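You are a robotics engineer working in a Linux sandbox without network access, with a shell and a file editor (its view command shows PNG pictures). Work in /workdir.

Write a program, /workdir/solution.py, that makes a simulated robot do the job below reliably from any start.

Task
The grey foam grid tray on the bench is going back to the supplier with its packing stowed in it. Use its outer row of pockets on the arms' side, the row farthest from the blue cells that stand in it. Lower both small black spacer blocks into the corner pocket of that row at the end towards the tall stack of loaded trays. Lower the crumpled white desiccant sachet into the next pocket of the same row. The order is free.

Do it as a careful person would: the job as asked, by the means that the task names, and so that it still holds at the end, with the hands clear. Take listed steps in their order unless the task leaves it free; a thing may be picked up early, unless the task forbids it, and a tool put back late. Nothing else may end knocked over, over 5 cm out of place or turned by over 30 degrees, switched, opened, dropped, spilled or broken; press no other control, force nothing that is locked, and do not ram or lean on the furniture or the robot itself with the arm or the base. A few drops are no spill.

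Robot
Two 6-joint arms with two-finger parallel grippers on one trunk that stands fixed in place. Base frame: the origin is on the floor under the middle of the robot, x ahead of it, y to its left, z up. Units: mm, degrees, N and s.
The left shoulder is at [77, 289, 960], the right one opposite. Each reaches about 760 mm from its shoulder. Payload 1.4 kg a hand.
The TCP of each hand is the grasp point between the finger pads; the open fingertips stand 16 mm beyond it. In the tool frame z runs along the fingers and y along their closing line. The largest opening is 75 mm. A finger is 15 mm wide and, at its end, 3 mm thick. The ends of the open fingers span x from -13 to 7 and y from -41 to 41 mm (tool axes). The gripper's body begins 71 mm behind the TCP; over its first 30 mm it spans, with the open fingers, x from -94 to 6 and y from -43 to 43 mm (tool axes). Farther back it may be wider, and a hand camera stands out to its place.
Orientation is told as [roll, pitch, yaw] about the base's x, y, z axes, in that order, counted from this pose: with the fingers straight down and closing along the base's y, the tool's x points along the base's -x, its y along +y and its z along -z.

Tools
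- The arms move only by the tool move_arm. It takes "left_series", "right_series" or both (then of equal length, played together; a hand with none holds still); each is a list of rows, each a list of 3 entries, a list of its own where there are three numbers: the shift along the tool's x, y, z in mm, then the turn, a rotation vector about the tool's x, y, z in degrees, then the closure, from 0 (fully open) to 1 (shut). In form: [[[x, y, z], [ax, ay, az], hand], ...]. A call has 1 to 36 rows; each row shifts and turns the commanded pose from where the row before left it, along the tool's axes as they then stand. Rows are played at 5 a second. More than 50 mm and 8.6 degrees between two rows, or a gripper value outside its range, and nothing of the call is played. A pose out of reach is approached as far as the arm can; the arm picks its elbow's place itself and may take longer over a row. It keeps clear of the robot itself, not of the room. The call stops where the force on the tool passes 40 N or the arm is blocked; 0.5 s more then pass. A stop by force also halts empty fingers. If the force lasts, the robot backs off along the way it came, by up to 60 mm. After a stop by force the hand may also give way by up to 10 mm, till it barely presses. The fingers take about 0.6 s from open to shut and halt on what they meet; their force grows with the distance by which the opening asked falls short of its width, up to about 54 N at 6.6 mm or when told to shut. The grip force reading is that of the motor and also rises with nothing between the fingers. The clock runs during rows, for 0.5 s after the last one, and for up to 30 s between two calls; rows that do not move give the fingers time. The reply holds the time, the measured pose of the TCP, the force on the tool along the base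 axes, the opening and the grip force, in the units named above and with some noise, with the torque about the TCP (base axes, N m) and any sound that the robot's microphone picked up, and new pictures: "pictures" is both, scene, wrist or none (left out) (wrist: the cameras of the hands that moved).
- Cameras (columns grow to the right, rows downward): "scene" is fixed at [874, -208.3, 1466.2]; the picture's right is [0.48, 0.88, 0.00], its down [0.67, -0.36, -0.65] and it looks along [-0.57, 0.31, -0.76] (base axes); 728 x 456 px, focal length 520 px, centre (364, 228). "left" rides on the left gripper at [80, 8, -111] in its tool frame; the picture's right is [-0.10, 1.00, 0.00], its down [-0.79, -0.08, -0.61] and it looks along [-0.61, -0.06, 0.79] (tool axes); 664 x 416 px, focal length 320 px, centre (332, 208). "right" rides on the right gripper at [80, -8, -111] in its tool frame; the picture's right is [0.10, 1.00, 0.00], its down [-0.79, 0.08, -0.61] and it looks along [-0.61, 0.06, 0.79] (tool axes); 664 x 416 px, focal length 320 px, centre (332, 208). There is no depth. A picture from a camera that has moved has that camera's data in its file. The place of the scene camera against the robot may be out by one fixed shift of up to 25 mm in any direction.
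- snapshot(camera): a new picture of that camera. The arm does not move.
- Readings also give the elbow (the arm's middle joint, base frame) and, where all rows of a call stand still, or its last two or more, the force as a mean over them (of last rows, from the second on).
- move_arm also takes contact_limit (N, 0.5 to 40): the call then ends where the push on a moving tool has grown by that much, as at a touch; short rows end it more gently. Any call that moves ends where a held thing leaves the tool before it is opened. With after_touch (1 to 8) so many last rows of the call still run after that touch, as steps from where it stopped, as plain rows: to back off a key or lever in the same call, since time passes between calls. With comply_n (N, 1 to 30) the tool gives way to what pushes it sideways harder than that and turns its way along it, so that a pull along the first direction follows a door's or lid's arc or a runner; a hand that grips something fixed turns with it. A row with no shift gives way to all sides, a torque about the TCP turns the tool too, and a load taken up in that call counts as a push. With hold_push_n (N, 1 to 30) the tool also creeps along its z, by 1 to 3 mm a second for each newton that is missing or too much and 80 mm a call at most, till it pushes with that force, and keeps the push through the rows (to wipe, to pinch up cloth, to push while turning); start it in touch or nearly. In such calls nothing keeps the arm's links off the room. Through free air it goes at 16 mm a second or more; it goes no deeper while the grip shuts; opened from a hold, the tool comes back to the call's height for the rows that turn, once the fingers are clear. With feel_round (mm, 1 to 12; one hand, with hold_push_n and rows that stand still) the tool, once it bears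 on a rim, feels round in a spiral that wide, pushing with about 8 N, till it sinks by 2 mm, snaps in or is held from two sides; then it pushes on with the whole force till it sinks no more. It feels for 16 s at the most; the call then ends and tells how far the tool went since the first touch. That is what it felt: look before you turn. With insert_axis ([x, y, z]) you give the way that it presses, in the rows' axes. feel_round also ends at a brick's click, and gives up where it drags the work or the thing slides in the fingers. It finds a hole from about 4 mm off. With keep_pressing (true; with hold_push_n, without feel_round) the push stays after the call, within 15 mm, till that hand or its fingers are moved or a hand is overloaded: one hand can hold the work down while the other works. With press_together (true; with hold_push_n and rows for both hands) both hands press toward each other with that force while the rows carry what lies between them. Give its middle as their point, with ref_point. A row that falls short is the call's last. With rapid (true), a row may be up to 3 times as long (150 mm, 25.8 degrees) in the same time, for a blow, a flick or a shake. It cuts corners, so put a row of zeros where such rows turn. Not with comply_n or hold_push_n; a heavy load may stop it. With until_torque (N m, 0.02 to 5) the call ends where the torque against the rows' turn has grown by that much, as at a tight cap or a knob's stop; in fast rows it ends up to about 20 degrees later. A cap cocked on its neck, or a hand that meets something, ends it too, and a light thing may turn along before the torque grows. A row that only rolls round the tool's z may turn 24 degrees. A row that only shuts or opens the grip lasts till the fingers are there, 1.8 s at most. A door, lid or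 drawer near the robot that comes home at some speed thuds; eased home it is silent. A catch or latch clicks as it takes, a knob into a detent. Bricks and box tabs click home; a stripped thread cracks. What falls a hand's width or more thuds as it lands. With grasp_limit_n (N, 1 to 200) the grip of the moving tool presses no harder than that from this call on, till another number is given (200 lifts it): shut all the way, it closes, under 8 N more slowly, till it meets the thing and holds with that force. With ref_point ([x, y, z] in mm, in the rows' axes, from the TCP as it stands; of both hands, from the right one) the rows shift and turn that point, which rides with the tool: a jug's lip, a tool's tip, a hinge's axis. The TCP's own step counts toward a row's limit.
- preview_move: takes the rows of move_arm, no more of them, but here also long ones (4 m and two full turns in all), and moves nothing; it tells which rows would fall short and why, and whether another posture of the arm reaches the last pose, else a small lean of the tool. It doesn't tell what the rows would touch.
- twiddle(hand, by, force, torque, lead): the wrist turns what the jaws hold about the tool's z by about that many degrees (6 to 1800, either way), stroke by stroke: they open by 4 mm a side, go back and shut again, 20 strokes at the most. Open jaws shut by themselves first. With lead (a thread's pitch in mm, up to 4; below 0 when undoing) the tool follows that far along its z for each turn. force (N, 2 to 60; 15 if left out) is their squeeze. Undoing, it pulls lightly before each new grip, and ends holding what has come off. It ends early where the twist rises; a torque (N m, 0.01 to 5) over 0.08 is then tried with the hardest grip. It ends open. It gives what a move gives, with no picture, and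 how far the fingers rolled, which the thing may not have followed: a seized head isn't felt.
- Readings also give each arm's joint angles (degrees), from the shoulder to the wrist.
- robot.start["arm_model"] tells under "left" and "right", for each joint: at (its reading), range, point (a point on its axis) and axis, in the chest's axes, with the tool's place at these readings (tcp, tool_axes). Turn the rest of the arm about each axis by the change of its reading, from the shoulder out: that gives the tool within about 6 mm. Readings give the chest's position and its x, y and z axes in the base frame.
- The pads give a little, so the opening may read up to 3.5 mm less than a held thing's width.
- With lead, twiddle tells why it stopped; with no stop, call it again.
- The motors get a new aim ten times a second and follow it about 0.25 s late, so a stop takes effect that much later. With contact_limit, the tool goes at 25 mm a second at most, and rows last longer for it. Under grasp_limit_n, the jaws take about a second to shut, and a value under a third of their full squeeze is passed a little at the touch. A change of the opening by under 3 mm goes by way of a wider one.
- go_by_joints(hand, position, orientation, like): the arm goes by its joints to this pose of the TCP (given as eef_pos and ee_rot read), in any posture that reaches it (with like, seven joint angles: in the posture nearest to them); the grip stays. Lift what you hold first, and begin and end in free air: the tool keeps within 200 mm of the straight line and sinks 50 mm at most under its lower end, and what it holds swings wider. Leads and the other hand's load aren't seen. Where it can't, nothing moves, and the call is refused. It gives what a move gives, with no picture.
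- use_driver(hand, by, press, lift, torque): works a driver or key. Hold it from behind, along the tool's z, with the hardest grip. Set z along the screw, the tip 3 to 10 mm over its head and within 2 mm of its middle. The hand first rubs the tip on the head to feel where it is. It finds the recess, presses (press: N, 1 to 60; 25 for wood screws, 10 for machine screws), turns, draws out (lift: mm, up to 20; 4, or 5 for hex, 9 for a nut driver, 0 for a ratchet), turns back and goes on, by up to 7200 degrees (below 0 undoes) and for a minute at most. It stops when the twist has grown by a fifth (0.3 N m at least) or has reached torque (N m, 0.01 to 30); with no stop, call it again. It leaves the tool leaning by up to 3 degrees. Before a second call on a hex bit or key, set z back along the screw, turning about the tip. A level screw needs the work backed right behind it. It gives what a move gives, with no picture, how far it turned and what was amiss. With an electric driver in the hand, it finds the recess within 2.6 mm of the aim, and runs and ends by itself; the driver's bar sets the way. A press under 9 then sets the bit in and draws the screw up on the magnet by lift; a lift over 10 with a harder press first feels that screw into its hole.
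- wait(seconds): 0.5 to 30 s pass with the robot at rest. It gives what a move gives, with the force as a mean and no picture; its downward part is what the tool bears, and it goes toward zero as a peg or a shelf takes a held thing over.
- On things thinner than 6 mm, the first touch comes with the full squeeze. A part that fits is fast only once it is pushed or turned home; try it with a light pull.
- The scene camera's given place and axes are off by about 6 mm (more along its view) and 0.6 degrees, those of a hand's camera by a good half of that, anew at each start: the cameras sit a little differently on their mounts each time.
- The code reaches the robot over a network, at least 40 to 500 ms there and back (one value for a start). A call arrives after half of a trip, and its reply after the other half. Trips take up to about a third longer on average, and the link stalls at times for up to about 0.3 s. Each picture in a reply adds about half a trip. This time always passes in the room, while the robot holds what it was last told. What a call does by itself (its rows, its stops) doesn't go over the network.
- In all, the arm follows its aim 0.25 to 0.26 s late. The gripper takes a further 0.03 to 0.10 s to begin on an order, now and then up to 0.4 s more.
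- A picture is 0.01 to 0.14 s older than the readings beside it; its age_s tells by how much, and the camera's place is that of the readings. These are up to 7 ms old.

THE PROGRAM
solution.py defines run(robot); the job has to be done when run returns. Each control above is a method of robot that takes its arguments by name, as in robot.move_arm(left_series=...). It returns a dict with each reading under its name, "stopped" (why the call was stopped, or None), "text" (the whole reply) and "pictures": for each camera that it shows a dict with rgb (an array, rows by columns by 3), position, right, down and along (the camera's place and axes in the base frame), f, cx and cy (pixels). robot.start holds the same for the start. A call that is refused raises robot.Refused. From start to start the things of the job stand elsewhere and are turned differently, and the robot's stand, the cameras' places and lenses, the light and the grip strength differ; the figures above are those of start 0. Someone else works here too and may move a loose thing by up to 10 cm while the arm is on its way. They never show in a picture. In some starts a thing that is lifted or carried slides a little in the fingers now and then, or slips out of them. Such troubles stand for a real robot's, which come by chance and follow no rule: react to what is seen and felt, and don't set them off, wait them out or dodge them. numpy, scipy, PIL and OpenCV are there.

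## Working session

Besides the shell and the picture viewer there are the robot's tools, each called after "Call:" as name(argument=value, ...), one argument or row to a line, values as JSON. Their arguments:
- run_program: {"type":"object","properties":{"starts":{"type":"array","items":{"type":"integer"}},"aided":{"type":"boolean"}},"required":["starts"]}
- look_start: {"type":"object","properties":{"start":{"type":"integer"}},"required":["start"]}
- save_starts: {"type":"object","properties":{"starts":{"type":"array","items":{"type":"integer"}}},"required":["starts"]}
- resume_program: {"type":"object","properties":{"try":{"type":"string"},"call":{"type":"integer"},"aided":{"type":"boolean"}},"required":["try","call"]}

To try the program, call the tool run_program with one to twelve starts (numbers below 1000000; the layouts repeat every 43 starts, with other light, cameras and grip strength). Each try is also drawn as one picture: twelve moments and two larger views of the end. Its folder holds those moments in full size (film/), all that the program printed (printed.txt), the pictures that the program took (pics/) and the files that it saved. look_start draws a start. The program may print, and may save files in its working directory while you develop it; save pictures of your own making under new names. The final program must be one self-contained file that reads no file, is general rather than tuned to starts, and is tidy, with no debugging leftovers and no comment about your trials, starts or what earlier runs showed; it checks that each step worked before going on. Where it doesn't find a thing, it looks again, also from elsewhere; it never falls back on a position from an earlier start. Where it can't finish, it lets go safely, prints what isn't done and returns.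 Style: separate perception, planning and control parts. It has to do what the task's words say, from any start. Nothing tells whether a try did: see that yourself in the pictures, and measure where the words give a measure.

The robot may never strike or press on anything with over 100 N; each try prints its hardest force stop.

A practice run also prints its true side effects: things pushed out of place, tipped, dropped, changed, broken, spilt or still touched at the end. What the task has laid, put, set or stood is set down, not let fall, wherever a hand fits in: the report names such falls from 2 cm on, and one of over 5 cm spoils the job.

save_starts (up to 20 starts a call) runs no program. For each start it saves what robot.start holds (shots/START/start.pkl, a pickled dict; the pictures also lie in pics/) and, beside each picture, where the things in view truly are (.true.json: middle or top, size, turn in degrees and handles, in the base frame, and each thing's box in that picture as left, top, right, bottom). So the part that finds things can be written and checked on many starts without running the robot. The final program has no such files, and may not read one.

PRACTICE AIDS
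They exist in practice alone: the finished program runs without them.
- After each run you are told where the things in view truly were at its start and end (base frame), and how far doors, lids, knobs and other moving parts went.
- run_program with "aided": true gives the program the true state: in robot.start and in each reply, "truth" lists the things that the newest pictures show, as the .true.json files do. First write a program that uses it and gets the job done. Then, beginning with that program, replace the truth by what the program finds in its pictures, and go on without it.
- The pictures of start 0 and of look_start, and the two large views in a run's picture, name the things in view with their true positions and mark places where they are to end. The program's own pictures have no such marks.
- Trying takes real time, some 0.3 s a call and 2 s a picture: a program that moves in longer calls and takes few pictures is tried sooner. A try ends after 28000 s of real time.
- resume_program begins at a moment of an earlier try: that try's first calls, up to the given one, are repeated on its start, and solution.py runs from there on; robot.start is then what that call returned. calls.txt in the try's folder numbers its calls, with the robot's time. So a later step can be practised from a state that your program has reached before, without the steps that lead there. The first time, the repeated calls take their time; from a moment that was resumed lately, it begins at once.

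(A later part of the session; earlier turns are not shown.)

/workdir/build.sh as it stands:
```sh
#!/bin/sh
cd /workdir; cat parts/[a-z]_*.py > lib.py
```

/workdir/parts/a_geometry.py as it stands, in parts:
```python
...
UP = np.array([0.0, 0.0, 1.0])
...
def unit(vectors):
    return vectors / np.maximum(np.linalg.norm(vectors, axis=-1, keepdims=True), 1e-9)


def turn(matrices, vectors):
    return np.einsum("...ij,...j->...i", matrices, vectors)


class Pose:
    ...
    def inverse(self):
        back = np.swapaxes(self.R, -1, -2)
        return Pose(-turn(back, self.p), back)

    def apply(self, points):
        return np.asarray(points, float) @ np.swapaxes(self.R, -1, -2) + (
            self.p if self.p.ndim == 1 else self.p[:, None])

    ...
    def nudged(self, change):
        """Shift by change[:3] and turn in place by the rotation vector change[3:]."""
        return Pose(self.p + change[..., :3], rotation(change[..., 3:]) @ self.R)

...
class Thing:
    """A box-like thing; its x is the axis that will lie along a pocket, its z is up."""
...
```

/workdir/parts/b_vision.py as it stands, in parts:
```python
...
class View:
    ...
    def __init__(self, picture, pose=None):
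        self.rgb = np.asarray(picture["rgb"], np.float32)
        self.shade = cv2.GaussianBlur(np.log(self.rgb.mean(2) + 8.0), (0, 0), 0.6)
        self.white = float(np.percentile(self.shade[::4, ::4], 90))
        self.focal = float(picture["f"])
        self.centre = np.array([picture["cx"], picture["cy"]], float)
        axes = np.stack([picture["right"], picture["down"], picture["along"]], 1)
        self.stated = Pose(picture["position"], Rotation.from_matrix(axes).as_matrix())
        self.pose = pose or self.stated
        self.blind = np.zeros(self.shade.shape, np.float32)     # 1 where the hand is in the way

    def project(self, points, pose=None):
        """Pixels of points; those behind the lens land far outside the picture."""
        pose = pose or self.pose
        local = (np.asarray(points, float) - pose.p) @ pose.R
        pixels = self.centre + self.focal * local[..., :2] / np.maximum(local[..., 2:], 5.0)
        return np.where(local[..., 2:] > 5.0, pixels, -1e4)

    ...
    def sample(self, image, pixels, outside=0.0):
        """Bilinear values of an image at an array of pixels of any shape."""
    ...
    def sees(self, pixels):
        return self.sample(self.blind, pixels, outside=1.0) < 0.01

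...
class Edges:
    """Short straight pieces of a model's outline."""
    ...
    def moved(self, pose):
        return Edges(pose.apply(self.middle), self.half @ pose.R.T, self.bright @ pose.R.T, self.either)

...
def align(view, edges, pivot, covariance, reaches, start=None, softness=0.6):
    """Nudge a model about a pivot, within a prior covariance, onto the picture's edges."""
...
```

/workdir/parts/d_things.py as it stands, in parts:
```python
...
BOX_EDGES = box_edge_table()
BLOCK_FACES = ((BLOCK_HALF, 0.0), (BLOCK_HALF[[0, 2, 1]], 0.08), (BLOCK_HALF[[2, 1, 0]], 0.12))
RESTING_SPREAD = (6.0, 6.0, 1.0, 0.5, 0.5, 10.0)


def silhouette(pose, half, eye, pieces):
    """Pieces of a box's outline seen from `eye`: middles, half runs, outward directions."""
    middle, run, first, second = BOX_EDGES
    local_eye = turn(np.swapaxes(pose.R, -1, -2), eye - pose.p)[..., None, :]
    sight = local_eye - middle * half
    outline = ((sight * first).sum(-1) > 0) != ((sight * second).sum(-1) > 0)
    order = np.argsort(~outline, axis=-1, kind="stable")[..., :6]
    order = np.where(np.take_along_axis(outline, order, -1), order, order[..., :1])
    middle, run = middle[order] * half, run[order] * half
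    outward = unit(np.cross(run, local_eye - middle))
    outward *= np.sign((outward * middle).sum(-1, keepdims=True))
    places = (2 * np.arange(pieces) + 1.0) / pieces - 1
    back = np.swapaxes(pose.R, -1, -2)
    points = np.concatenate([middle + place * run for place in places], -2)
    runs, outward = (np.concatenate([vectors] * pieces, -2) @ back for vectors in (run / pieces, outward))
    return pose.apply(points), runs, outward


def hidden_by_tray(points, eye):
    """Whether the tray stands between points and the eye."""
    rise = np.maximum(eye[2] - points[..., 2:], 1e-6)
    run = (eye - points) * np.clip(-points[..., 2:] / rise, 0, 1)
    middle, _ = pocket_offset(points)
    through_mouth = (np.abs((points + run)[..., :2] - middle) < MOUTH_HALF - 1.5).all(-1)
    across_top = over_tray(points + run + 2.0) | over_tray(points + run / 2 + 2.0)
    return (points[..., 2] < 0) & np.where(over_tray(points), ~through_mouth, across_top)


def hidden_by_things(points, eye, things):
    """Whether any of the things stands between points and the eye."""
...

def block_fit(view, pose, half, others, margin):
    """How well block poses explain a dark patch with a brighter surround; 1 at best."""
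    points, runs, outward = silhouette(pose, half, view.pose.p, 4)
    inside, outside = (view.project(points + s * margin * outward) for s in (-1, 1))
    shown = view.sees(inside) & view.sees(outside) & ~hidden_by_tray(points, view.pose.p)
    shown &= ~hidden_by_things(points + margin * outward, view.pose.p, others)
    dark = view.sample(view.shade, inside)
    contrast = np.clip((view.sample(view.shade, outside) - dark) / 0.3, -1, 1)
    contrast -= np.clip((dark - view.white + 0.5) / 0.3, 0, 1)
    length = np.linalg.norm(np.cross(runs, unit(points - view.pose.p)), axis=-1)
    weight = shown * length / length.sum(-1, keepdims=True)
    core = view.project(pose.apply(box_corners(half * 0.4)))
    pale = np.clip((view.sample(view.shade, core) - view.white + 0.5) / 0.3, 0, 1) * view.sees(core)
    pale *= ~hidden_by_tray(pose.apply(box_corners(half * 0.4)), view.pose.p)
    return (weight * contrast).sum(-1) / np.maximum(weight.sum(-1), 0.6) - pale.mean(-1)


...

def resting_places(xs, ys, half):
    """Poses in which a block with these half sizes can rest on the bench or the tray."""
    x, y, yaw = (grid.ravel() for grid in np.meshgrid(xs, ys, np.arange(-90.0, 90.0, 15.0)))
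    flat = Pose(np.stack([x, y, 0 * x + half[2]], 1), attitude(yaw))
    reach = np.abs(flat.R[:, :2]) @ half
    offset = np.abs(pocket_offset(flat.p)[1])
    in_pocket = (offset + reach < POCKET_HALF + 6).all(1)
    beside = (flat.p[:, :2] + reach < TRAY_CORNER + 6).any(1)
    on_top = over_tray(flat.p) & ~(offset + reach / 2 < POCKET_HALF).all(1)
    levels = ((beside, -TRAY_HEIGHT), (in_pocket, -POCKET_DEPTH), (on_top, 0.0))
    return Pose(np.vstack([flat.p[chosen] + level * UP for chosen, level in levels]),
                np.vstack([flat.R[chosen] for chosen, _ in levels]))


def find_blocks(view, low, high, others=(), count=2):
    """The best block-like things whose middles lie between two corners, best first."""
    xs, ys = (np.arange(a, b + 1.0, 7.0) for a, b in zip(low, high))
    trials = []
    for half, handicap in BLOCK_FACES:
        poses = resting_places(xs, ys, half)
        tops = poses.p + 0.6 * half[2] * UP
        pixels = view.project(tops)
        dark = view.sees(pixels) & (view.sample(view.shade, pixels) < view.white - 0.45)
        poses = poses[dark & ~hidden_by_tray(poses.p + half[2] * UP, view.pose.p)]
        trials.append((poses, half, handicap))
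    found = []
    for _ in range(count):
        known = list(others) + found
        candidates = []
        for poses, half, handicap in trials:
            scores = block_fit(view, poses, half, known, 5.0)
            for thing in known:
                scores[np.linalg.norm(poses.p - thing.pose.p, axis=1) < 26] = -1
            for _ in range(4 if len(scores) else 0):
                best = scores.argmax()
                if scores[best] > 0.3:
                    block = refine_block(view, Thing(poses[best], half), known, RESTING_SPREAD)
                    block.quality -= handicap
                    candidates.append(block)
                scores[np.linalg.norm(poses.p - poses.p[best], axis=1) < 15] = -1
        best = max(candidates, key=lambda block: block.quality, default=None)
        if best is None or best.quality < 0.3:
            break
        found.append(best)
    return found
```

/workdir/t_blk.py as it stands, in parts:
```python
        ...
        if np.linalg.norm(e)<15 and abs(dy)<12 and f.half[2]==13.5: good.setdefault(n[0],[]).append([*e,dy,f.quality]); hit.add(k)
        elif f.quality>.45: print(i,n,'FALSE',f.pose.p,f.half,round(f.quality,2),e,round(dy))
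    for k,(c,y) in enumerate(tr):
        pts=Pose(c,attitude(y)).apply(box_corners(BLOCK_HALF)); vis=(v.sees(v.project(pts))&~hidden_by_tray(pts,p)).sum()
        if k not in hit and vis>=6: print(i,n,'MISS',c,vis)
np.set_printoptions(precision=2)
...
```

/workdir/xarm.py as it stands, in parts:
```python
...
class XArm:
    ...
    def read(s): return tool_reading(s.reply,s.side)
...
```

View /workdir/v/a.png

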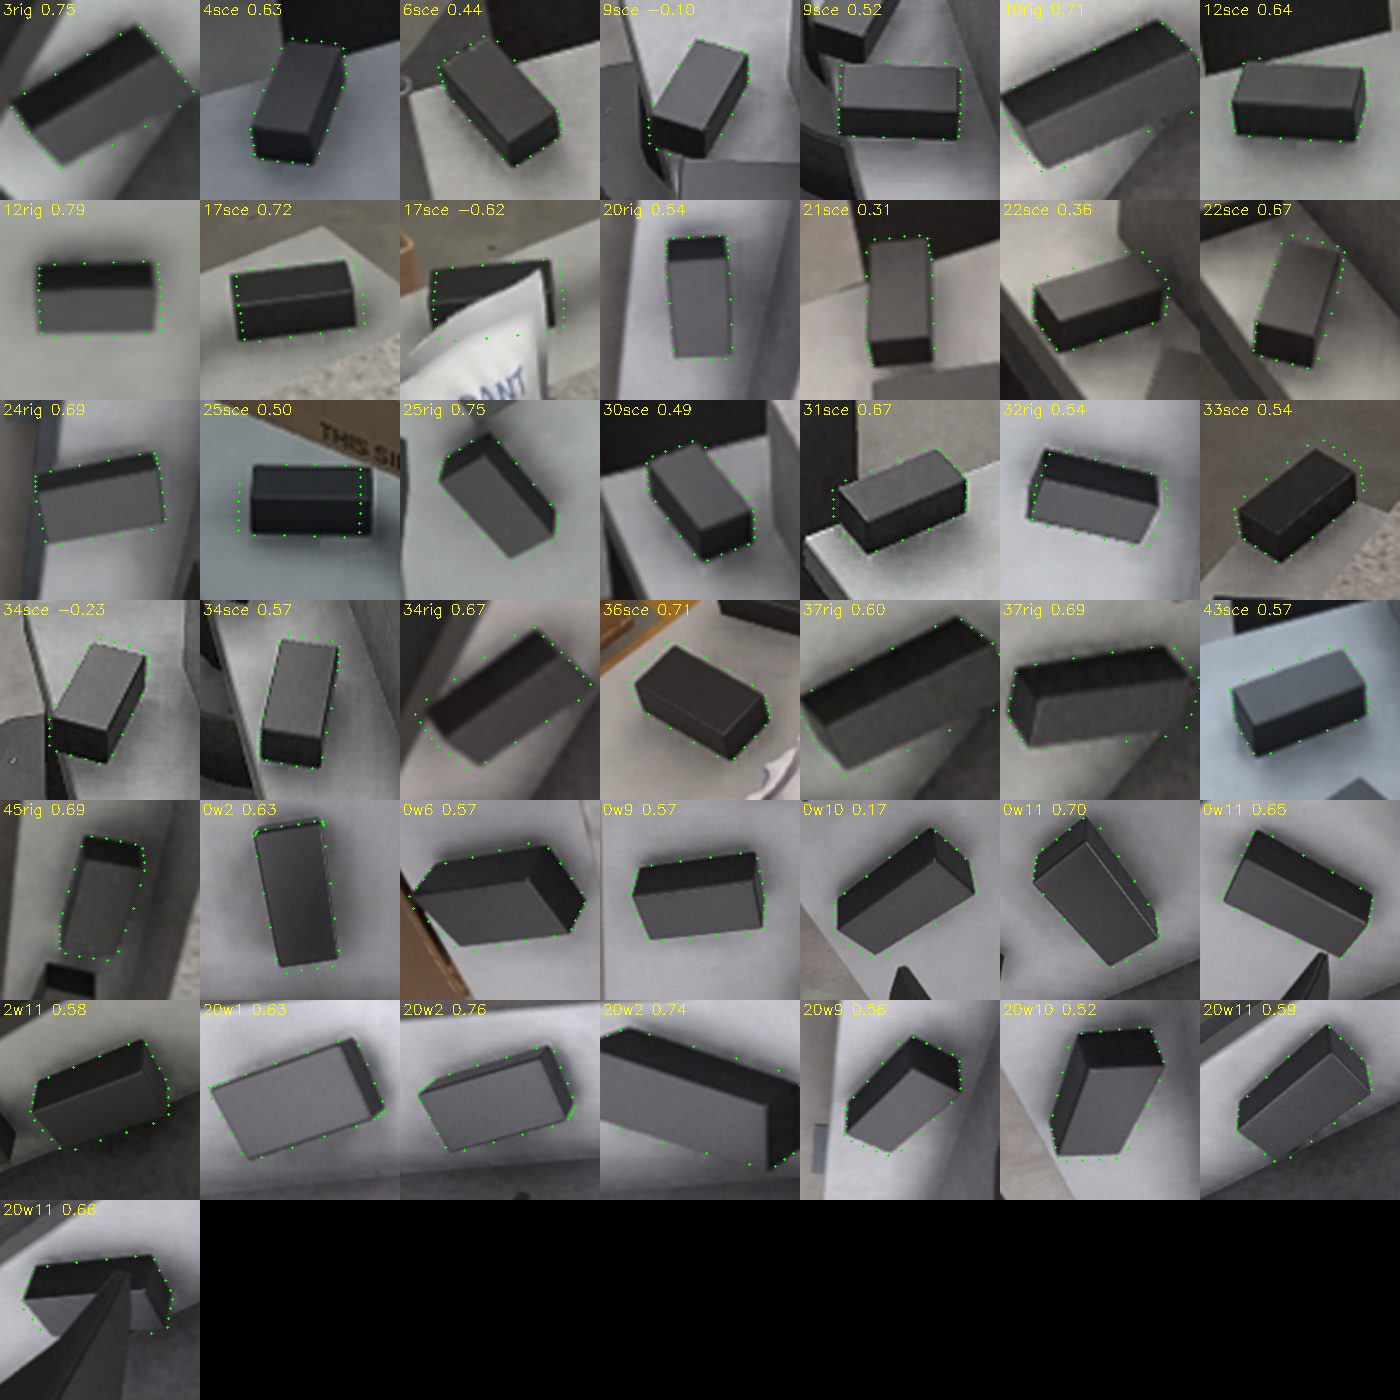

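```bash
cd /workdir; python - <<'EOF'
d=open('parts/d_things.py').read()
old=d[d.index('def silhouette('):d.index('def hidden_by_tray')]
new='''def box_outline(pose, half, eye, pieces):
    """The edges of a box that show from `eye`, cut into pieces.

    Returns their middles, half runs, directions to the brighter side, and whether they
    are creases between the top and a side rather than part of the silhouette.
    """
    middle, run, first, second = BOX_EDGES
    back = np.swapaxes(pose.R, -1, -2)
    local_eye = turn(back, eye - pose.p)[..., None, :]
    sight = unit(local_eye - middle * half)
    facing = np.stack([(sight * first).sum(-1), (sight * second).sum(-1)])
    crease = (facing > 0.12).all(0) & (middle[:, 2] > 0)
    shown = crease | ((facing[0] > 0) != (facing[1] > 0))
    order = np.argsort(~shown, axis=-1, kind="stable")[..., :8]
    shown, crease = (np.take_along_axis(flags, order, -1) for flags in (shown, crease))
    middle, run = middle[order] * half, run[order] * half * shown[..., None]
    bright = unit(np.cross(run, local_eye - middle))
    bright *= np.sign((bright * np.where(crease[..., None], UP, middle)).sum(-1, keepdims=True))
    places = (2 * np.arange(pieces) + 1.0) / pieces - 1
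    points = np.concatenate([middle + place * run for place in places], -2)
    runs, bright = (np.concatenate([vectors] * pieces, -2) @ back for vectors in (run / pieces, bright))
    return pose.apply(points), runs, bright, np.concatenate([crease] * pieces, -1)


'''
d=d.replace(old,new)
old=d[d.index('def block_fit('):d.index('def resting_places')]
new='''def in_sight(view, points, others):
    eye = view.pose.p
    return view.sees(view.project(points)) & ~hidden_by_tray(points, eye) & ~hidden_by_things(points, eye, others)


def block_fit(view, pose, half, others, margin, pieces=3):
    """How well block poses explain sharp edges round an even, dark, colourless top; 1 at best."""
    points, runs, bright, crease = box_outline(pose, half, view.pose.p, pieces)
    darker, lighter = (view.sample(view.shade, view.project(points + s * margin * bright)) for s in (-1, 1))
    contrast = np.clip((lighter - darker) / 0.25, -1, 1)
    evidence = np.where(crease, contrast, np.maximum(contrast, -0.6 * contrast))
    length = np.linalg.norm(np.cross(runs, unit(points - view.pose.p)), axis=-1)
    weight = in_sight(view, points + margin * bright, others) * length / length.sum(-1, keepdims=True)
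    top = pose.apply(np.array([(x, y, 1) for x in (-0.6, 0, 0.6) for y in (-0.5, 0.5)]) * half)
    shown, pixels = in_sight(view, top, others), view.project(top)
    shade, tint = view.sample(view.shade, pixels), view.sample(view.tint, pixels)

    def mean(values):
        return (values * shown).sum(-1) / np.maximum(shown.sum(-1), 1)

    uneven = np.clip((mean(np.abs(shade - mean(shade)[..., None])) - 0.07) / 0.2, 0, 1)
    pale = np.clip((mean(shade - view.white + 0.35)) / 0.4, 0, 1)
    coloured = np.clip((np.abs(mean(tint)) - 0.06) / 0.15, 0, 1)
    return (weight * evidence).sum(-1) / np.maximum(weight.sum(-1), 0.7) - uneven - pale - coloured


def refine_block(view, block, others, spread=RESTING_SPREAD, reaches=(7, 5, 3, 2)):
    """Draw a block onto its edges in the picture, within a spread along its own axes."""
    frame = np.kron(np.eye(2), block.pose.R)
    covariance = frame @ np.diag(np.square(spread)) @ frame.T
    change = np.zeros(6)
    for reach in reaches:
        pose = block.pose.nudged(change)
        points, runs, bright, _ = box_outline(pose, block.half, view.pose.p, 5)
        edges = Edges(points, 0.8 * runs, bright, np.zeros(len(points), bool))[in_sight(view, points, others)]
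        change = align(view, edges.moved(block.pose @ pose.inverse()), block.pose.p, covariance, [reach], change).change
    pose = block.pose.nudged(change)
    pixel = np.linalg.norm(pose.p - view.pose.p) / view.focal
    return Thing(pose, block.half, float(block_fit(view, pose, block.half, others, 1.0 + 1.3 * pixel, 6)))


'''
d=d.replace(old,new)
old=d[d.index('def find_blocks('):]
new='''def find_blocks(view, low, high, others=(), count=2):
    """The best block-like things whose middles lie between two corners, best first."""
    xs, ys = (np.arange(a, b + 1.0, 7.0) for a, b in zip(low, high))
    candidates = []
    for half, handicap in BLOCK_FACES:
        poses = resting_places(xs, ys, half)
        tops = poses.p + half[2] * UP
        pixels = view.project(tops)
        dark = (view.sample(view.shade, pixels) < view.white - 0.2) & (np.abs(view.sample(view.tint, pixels)) < 0.12)
        poses = poses[dark & in_sight(view, tops, others)]
        scores = block_fit(view, poses, half, others, 5.0, 2)
        for _ in range(4 + 3 * count):
            if not len(scores) or scores.max() < 0.3:
                break
            best = poses[scores.argmax()]
            block = refine_block(view, Thing(best, half), others)
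            block.quality -= handicap
            candidates.append(block)
            scores[np.linalg.norm(poses.p - best.p, axis=1) < 13] = -1
    found = []
    for block in sorted(candidates, key=lambda block: -block.quality):
        apart = all(np.linalg.norm(block.pose.p - other.pose.p) > 26 for other in (*others, *found))
        if apart and not hidden_by_things(block.pose.p, view.pose.p, found):
            found.append(block)
    return found[:count]
'''
d=d.replace(old,new)
d=d.replace("RESTING_SPREAD = (6.0, 6.0, 1.0, 0.5, 0.5, 10.0)","RESTING_SPREAD = (8.0, 8.0, 2.0, 1.0, 1.0, 10.0)")
open('parts/d_things.py','w').write(d)
b=open('parts/b_vision.py').read()
b=b.replace('''        self.white = float(np.percentile(self.shade[::4, ::4], 90))
''','''        self.white = float(np.percentile(self.shade[::4, ::4], 90))
        tint = cv2.GaussianBlur(np.log((self.rgb[..., 2] + 8.0) / (self.rgb[..., 0] + 8.0)), (0, 0), 1.0)
        self.tint = tint - np.median(tint[self.shade > self.white - 0.2])       # above zero: bluish
''')
open('parts/b_vision.py','w').write(b)
t=open('t_blk.py').read()
t=t.replace("elif f.quality>.45: print(i,n,'FALSE',f.pose.p,f.half,round(f.quality,2),e,round(dy))","else:\n            bad.append(f.quality)\n            if f.quality>.66: print(i,n,'FALSE',f.pose.p,f.half[2],round(f.quality,2),e,round(dy))")
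t=t.replace("vis>=6: print(i,n,'MISS',c,vis)","vis>=7: miss.append(f'{i}{n[:3]}')").replace("bad=[]","bad=[];miss=[]").replace("<15 and","<22 and")
t+="print(miss); print(np.percentile(bad,[50,75,90,95,100]))\n"
open('t_blk.py','w').write(t)
EOF
./build.sh; python t_blk.py
```

```text
0 right FALSE [-161.1 -150.7  -84.2] 13.5 0.78 [-115.1   16.3    0.8] -6
4 right FALSE [-160.8 -162.   -84.2] 13.5 0.76 [-69.8  89.    0.8] -58
8 scene FALSE [ -71.2 -225.6  -80.5] 17.5 0.8 [ 2.8 -2.6  4.5] -5
21 right FALSE [-158.9 -199.6  -84.6] 13.5 0.77 [-58.9  28.4   0.4] -73
24 right FALSE [-133.3 -138.2  -84.4] 13.5 0.68 [-96.3   7.8   0.6] -17
25 right FALSE [-162.  -227.8  -84.2] 13.5 0.79 [-97.   68.2   0.8] 57
45 right FALSE [-237.6 -119.6  -80.7] 17.5 0.72 [-244.6    1.4    4.3] -85
0 w0 FALSE [-156.2 -153.4  -80.7] 17.5 0.74 [-110.2   13.6    4.3] -6
0 w5 FALSE [ 221.6 -355.6  -79.9] 17.5 0.67 [ 161.6 -172.6    5.1] 75
2 w6 FALSE [ 185.8 -342.8  -80.2] 17.5 0.72 [  73.8 -206.8    4.8] 8
20 w4 FALSE [177.6 -15.2  14.4] 13.5 0.7 [ 51.6 116.8  99.4] 87
20 w6 FALSE [ 141.9 -338.2  -80.6] 17.5 0.7 [  15.9 -206.2    4.4] 27
s 85 [ 1.13 -0.42  0.27 -0.11  0.91] [1.69 3.6  0.21 0.89 0.1 ] [0.59 0.73 0.75 0.86 0.94]
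r 60 [-2.17 -2.94  0.08 -0.05  0.94] [3.7  2.45 0.3  1.4  0.06] [0.69 0.83 0.88 0.91 0.94]
w 39 [-1.49 -1.18 -0.68  0.74  0.88] [1.9  1.14 0.74 1.55 0.11] [0.61 0.67 0.72 0.81 0.92]
1.8585849222929582
['8sce', '17sce', '22sce', '20w2', '20w11']
[0.54 0.6  0.66 0.7  0.8 ]
```

```bash
cd /workdir; ls; wc -l parts/*.py; cat parts/a_geometry.py
```

```text
build.sh
common.py
err.pkl
feas.py
feas.txt
fit0.pkl
fit0.py
fit1.pkl
fit1.py
fit2.pkl
fit2.py
kin0.py
lib.py
ov.py
ov2.py
parts
pics
runs
sh2.py
sheet.py
shots
solution.py
start0
t_ba.py
t_blk.py
t_blk2.py
t_dbg.py
t_err.py
t_err2.py
t_fing.py
t_ov.py
t_reg.py
tab.py
v
views.pkl
x1.py
x2.py
xarm.py
xbase.py
  201 parts/a_geometry.py
  332 parts/b_vision.py
   80 parts/c_locator.py
  141 parts/d_things.py
  754 total
"""Stow two spacer blocks and a desiccant sachet in the front row of a foam tray.

The tray is the measuring reference: every picture is registered against its
pocket grid, which gives the true place of the camera and so of the hand.  All
things and all plans are kept in the tray frame, whose origin is the middle of
the corner pocket at rim height, with x along the pockets (away from the arms),
y along the row (away from the stack) and z up.  Units: mm, degrees, N.

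Parts: geometry, perception, planning, control, and the job itself.
"""
from dataclasses import dataclass, field

import cv2
import numpy as np
from scipy.spatial.transform import Rotation

# ======================================================================
# Geometry: dimensions of the parts, poses, arm kinematics
# ======================================================================

PITCH = np.array([209.3, 124.6])            # pocket spacing along x and y
GRID = (4, 8)                               # rows that matter, pockets a row
POCKET_HALF = np.array([89.0, 38.0])
POCKET_DEPTH = 54.0
MOUTH_HALF = np.array([92.7, 41.4])         # upper edge of the bevel round a pocket
TRAY_CORNER = np.array([-133.7, -88.2])
TRAY_SIZE = np.array([1300.0, 1046.6])
TRAY_HEIGHT = 98.0
RIM_ABOVE_FLOOR = 798.0
SLOT_CENTRE = np.array([159.0, -66.5])      # hand slot in the tray's side rim
SLOT_HALF = np.array([55.0, 12.5])
SLOT_DEPTH = 19.0
BLOCK_HALF = np.array([35.0, 17.5, 13.5])
SACHET_HALF = np.array([57.0, 25.0, 47.5])

BLOCK_POCKET = np.array([0.0, 0.0])
SACHET_POCKET = np.array([0.0, PITCH[1]])

FULL_OPENING = 75.0
FINGER_FRONT = 6.0                          # tool x of the fingers' flat side
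FINGER_PROFILE = np.array([                 # tool z, thickness, tool x of the back
    (15, 2.2, -4), (10, 3.7, -11), (0, 5.0, -17), (-12, 7.7, -27), (-25, 12.7, -33),
    (-36, 17.7, -44), (-46, 21.6, -75), (-56, 25.3, -88), (-70, 26.0, -88)])
FINGERS_DOWN = np.diag([-1.0, 1.0, -1.0])
UP = np.array([0.0, 0.0, 1.0])
SIDE_SIGN = {"right": -1.0, "left": 1.0}


def rotation(vector):
    """Matrix of a rotation vector in degrees."""
    return Rotation.from_rotvec(np.array(vector, float), degrees=True).as_matrix()


def rotation_vector(matrix):
    return Rotation.from_matrix(matrix).as_rotvec(degrees=True)


def attitude(yaw, tilt=0.0, lean=0.0):
    """Turn about z, lean about the new x, then tilt the underside forwards."""
    angles = np.stack(np.broadcast_arrays(yaw, lean, -np.asarray(tilt, float)), -1)
    return Rotation.from_euler("ZXY", angles, degrees=True).as_matrix()


def unit(vectors):
    return vectors / np.maximum(np.linalg.norm(vectors, axis=-1, keepdims=True), 1e-9)


def turn(matrices, vectors):
    return np.einsum("...ij,...j->...i", matrices, vectors)


class Pose:
    """A position and a rotation matrix, or a whole batch of them."""

    def __init__(self, p=(0.0, 0.0, 0.0), R=None):
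        self.p = np.array(p, float)
        self.R = np.eye(3) if R is None else np.array(R, float)

    def __matmul__(self, other):
        return Pose(self.p + turn(self.R, other.p), self.R @ other.R)

    def __getitem__(self, index):
        return Pose(self.p[index], self.R[index])

    def inverse(self):
        back = np.swapaxes(self.R, -1, -2)
        return Pose(-turn(back, self.p), back)

    def apply(self, points):
        return np.asarray(points, float) @ np.swapaxes(self.R, -1, -2) + (
            self.p if self.p.ndim == 1 else self.p[:, None])

    def shifted(self, offset):
        return Pose(self.p + offset, self.R)

    def nudged(self, change):
        """Shift by change[:3] and turn in place by the rotation vector change[3:]."""
        return Pose(self.p + change[..., :3], rotation(change[..., 3:]) @ self.R)

    def change_to(self, other):
        """The nudge that leads from this pose to the other."""
        spin = rotation_vector(other.R @ np.swapaxes(self.R, -1, -2))
        return np.concatenate([other.p - self.p, spin], -1)


def stack_poses(poses):
    return Pose([pose.p for pose in poses], [pose.R for pose in poses])


def tool_reading(reply, side):
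    """The tool's pose in the base frame as the motors tell it."""
    angles = Rotation.from_euler("xyz", reply[side + "_ee_rot"], degrees=True)
    return Pose(reply[side + "_eef_pos"], angles.as_matrix() @ FINGERS_DOWN)


def box_corners(half):
    return np.array([(x, y, z) for x in (-1, 1) for y in (-1, 1) for z in (-1, 1)]) * half


@dataclass
class Thing:
    """A box-like thing; its x is the axis that will lie along a pocket, its z is up."""

    pose: Pose
    half: np.ndarray
    quality: float = 0.0        # how well a picture bore it out

    def corners(self):
        return self.pose.apply(box_corners(self.half))


def pocket_offset(points):
    """The middle of the pocket nearest to each point, and the point's offset from it."""
    middle = np.maximum(np.round(points[..., :2] / PITCH), 0) * PITCH
    return middle, points[..., :2] - middle


def over_tray(points):
    return (points[..., :2] > TRAY_CORNER).all(-1)


class Kinematics:
    """Closed-form model of one arm, in the base frame.

    Joints: waist, shoulder, elbow, wrist pitch, wrist swing, roll (degrees, with
    the elbow at zero when straight).
    """

    UPPER, FORE, WRIST = 264.0, 252.2, 74.0
    SHOULDER_OFFSET = 20.0
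    WRIST_CENTRE = np.array([-43.4, 0.0, -166.5])       # in the tool frame
    LOW = np.array([-100.0, -80.0, 0.0, -70.0, -84.0, -114.0])
    HIGH = np.array([100.0, 114.0, 155.0, 97.5, 84.0, 114.0])

    def __init__(self, side):
        self.base = np.array([60.0, 300.0 * SIDE_SIGN[side], 960.0])

    def joints(self, tool):
        """Joint angles, and how far (about mm) the pose lies inside the arm's range."""
        centre = tool.p + turn(tool.R, self.WRIST_CENTRE) - self.base
        waist = np.arctan2(centre[..., 1], centre[..., 0])
        outward = np.stack([np.cos(waist), np.sin(waist), 0 * waist], -1)
        normal = np.cross(UP, outward)
        along, across = tool.R[..., 2], tool.R[..., 0]
        swing = np.clip((along * normal).sum(-1), -1, 1)
        link = unit(along - swing[..., None] * normal)
        wrist = centre - self.WRIST * link
        radius, height = (wrist * outward).sum(-1) - self.SHOULDER_OFFSET, wrist[..., 2]
        span = np.hypot(radius, height)
        cosine = (span ** 2 - self.UPPER ** 2 - self.FORE ** 2) / (2 * self.UPPER * self.FORE)
        elbow = np.arccos(np.clip(cosine, -1, 1))
        shoulder = np.arctan2(radius, height) - np.arctan2(
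            self.FORE * np.sin(elbow), self.UPPER + self.FORE * cosine.clip(-1, 1))
        pitch = np.arctan2((link * outward).sum(-1), link[..., 2]) % (2 * np.pi) - shoulder - elbow
        under = np.cross(normal, link)
        roll = np.arctan2((np.cross(under, across) * along).sum(-1), (under * across).sum(-1))
        angles = np.degrees(np.stack([waist, shoulder, elbow, pitch, np.arcsin(swing), roll], -1))
        slack = np.minimum(self.HIGH - angles, angles - self.LOW + [0, 0, 90, 0, 0, 0]).min(-1)
        return angles, np.minimum(self.UPPER + self.FORE - 3.0 - span, 2.0 * slack)

    def chain(self, angles):
        """Tool pose, with a point on each joint's axis and the axes themselves."""
        waist, shoulder, elbow, pitch, swing, roll = np.moveaxis(np.radians(angles), -1, 0)[..., None]
        outward = np.concatenate([np.cos(waist), np.sin(waist), 0 * waist], -1)
        normal = np.cross(UP, outward)

        def direction(angle):
            return outward * np.sin(angle) + UP * np.cos(angle)

        at_shoulder = self.base + self.SHOULDER_OFFSET * outward
        at_elbow = at_shoulder + self.UPPER * direction(shoulder)
        at_wrist = at_elbow + self.FORE * direction(shoulder + elbow)
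        link = direction(shoulder + elbow + pitch)
        centre = at_wrist + self.WRIST * link
        along = link * np.cos(swing) + normal * np.sin(swing)
        under = np.cross(normal, link)
        across = under * np.cos(roll) + np.cross(along, under) * np.sin(roll)
        axes = np.stack([across, np.cross(along, across), along], -1)
        points = np.stack([self.base + 0 * centre, at_shoulder, at_elbow, at_wrist, centre, centre], -2)
        pivots = np.stack([UP + 0 * centre, normal, normal, normal, -under, along], -2)
        return Pose(centre - turn(axes, self.WRIST_CENTRE), axes), points, pivots
```

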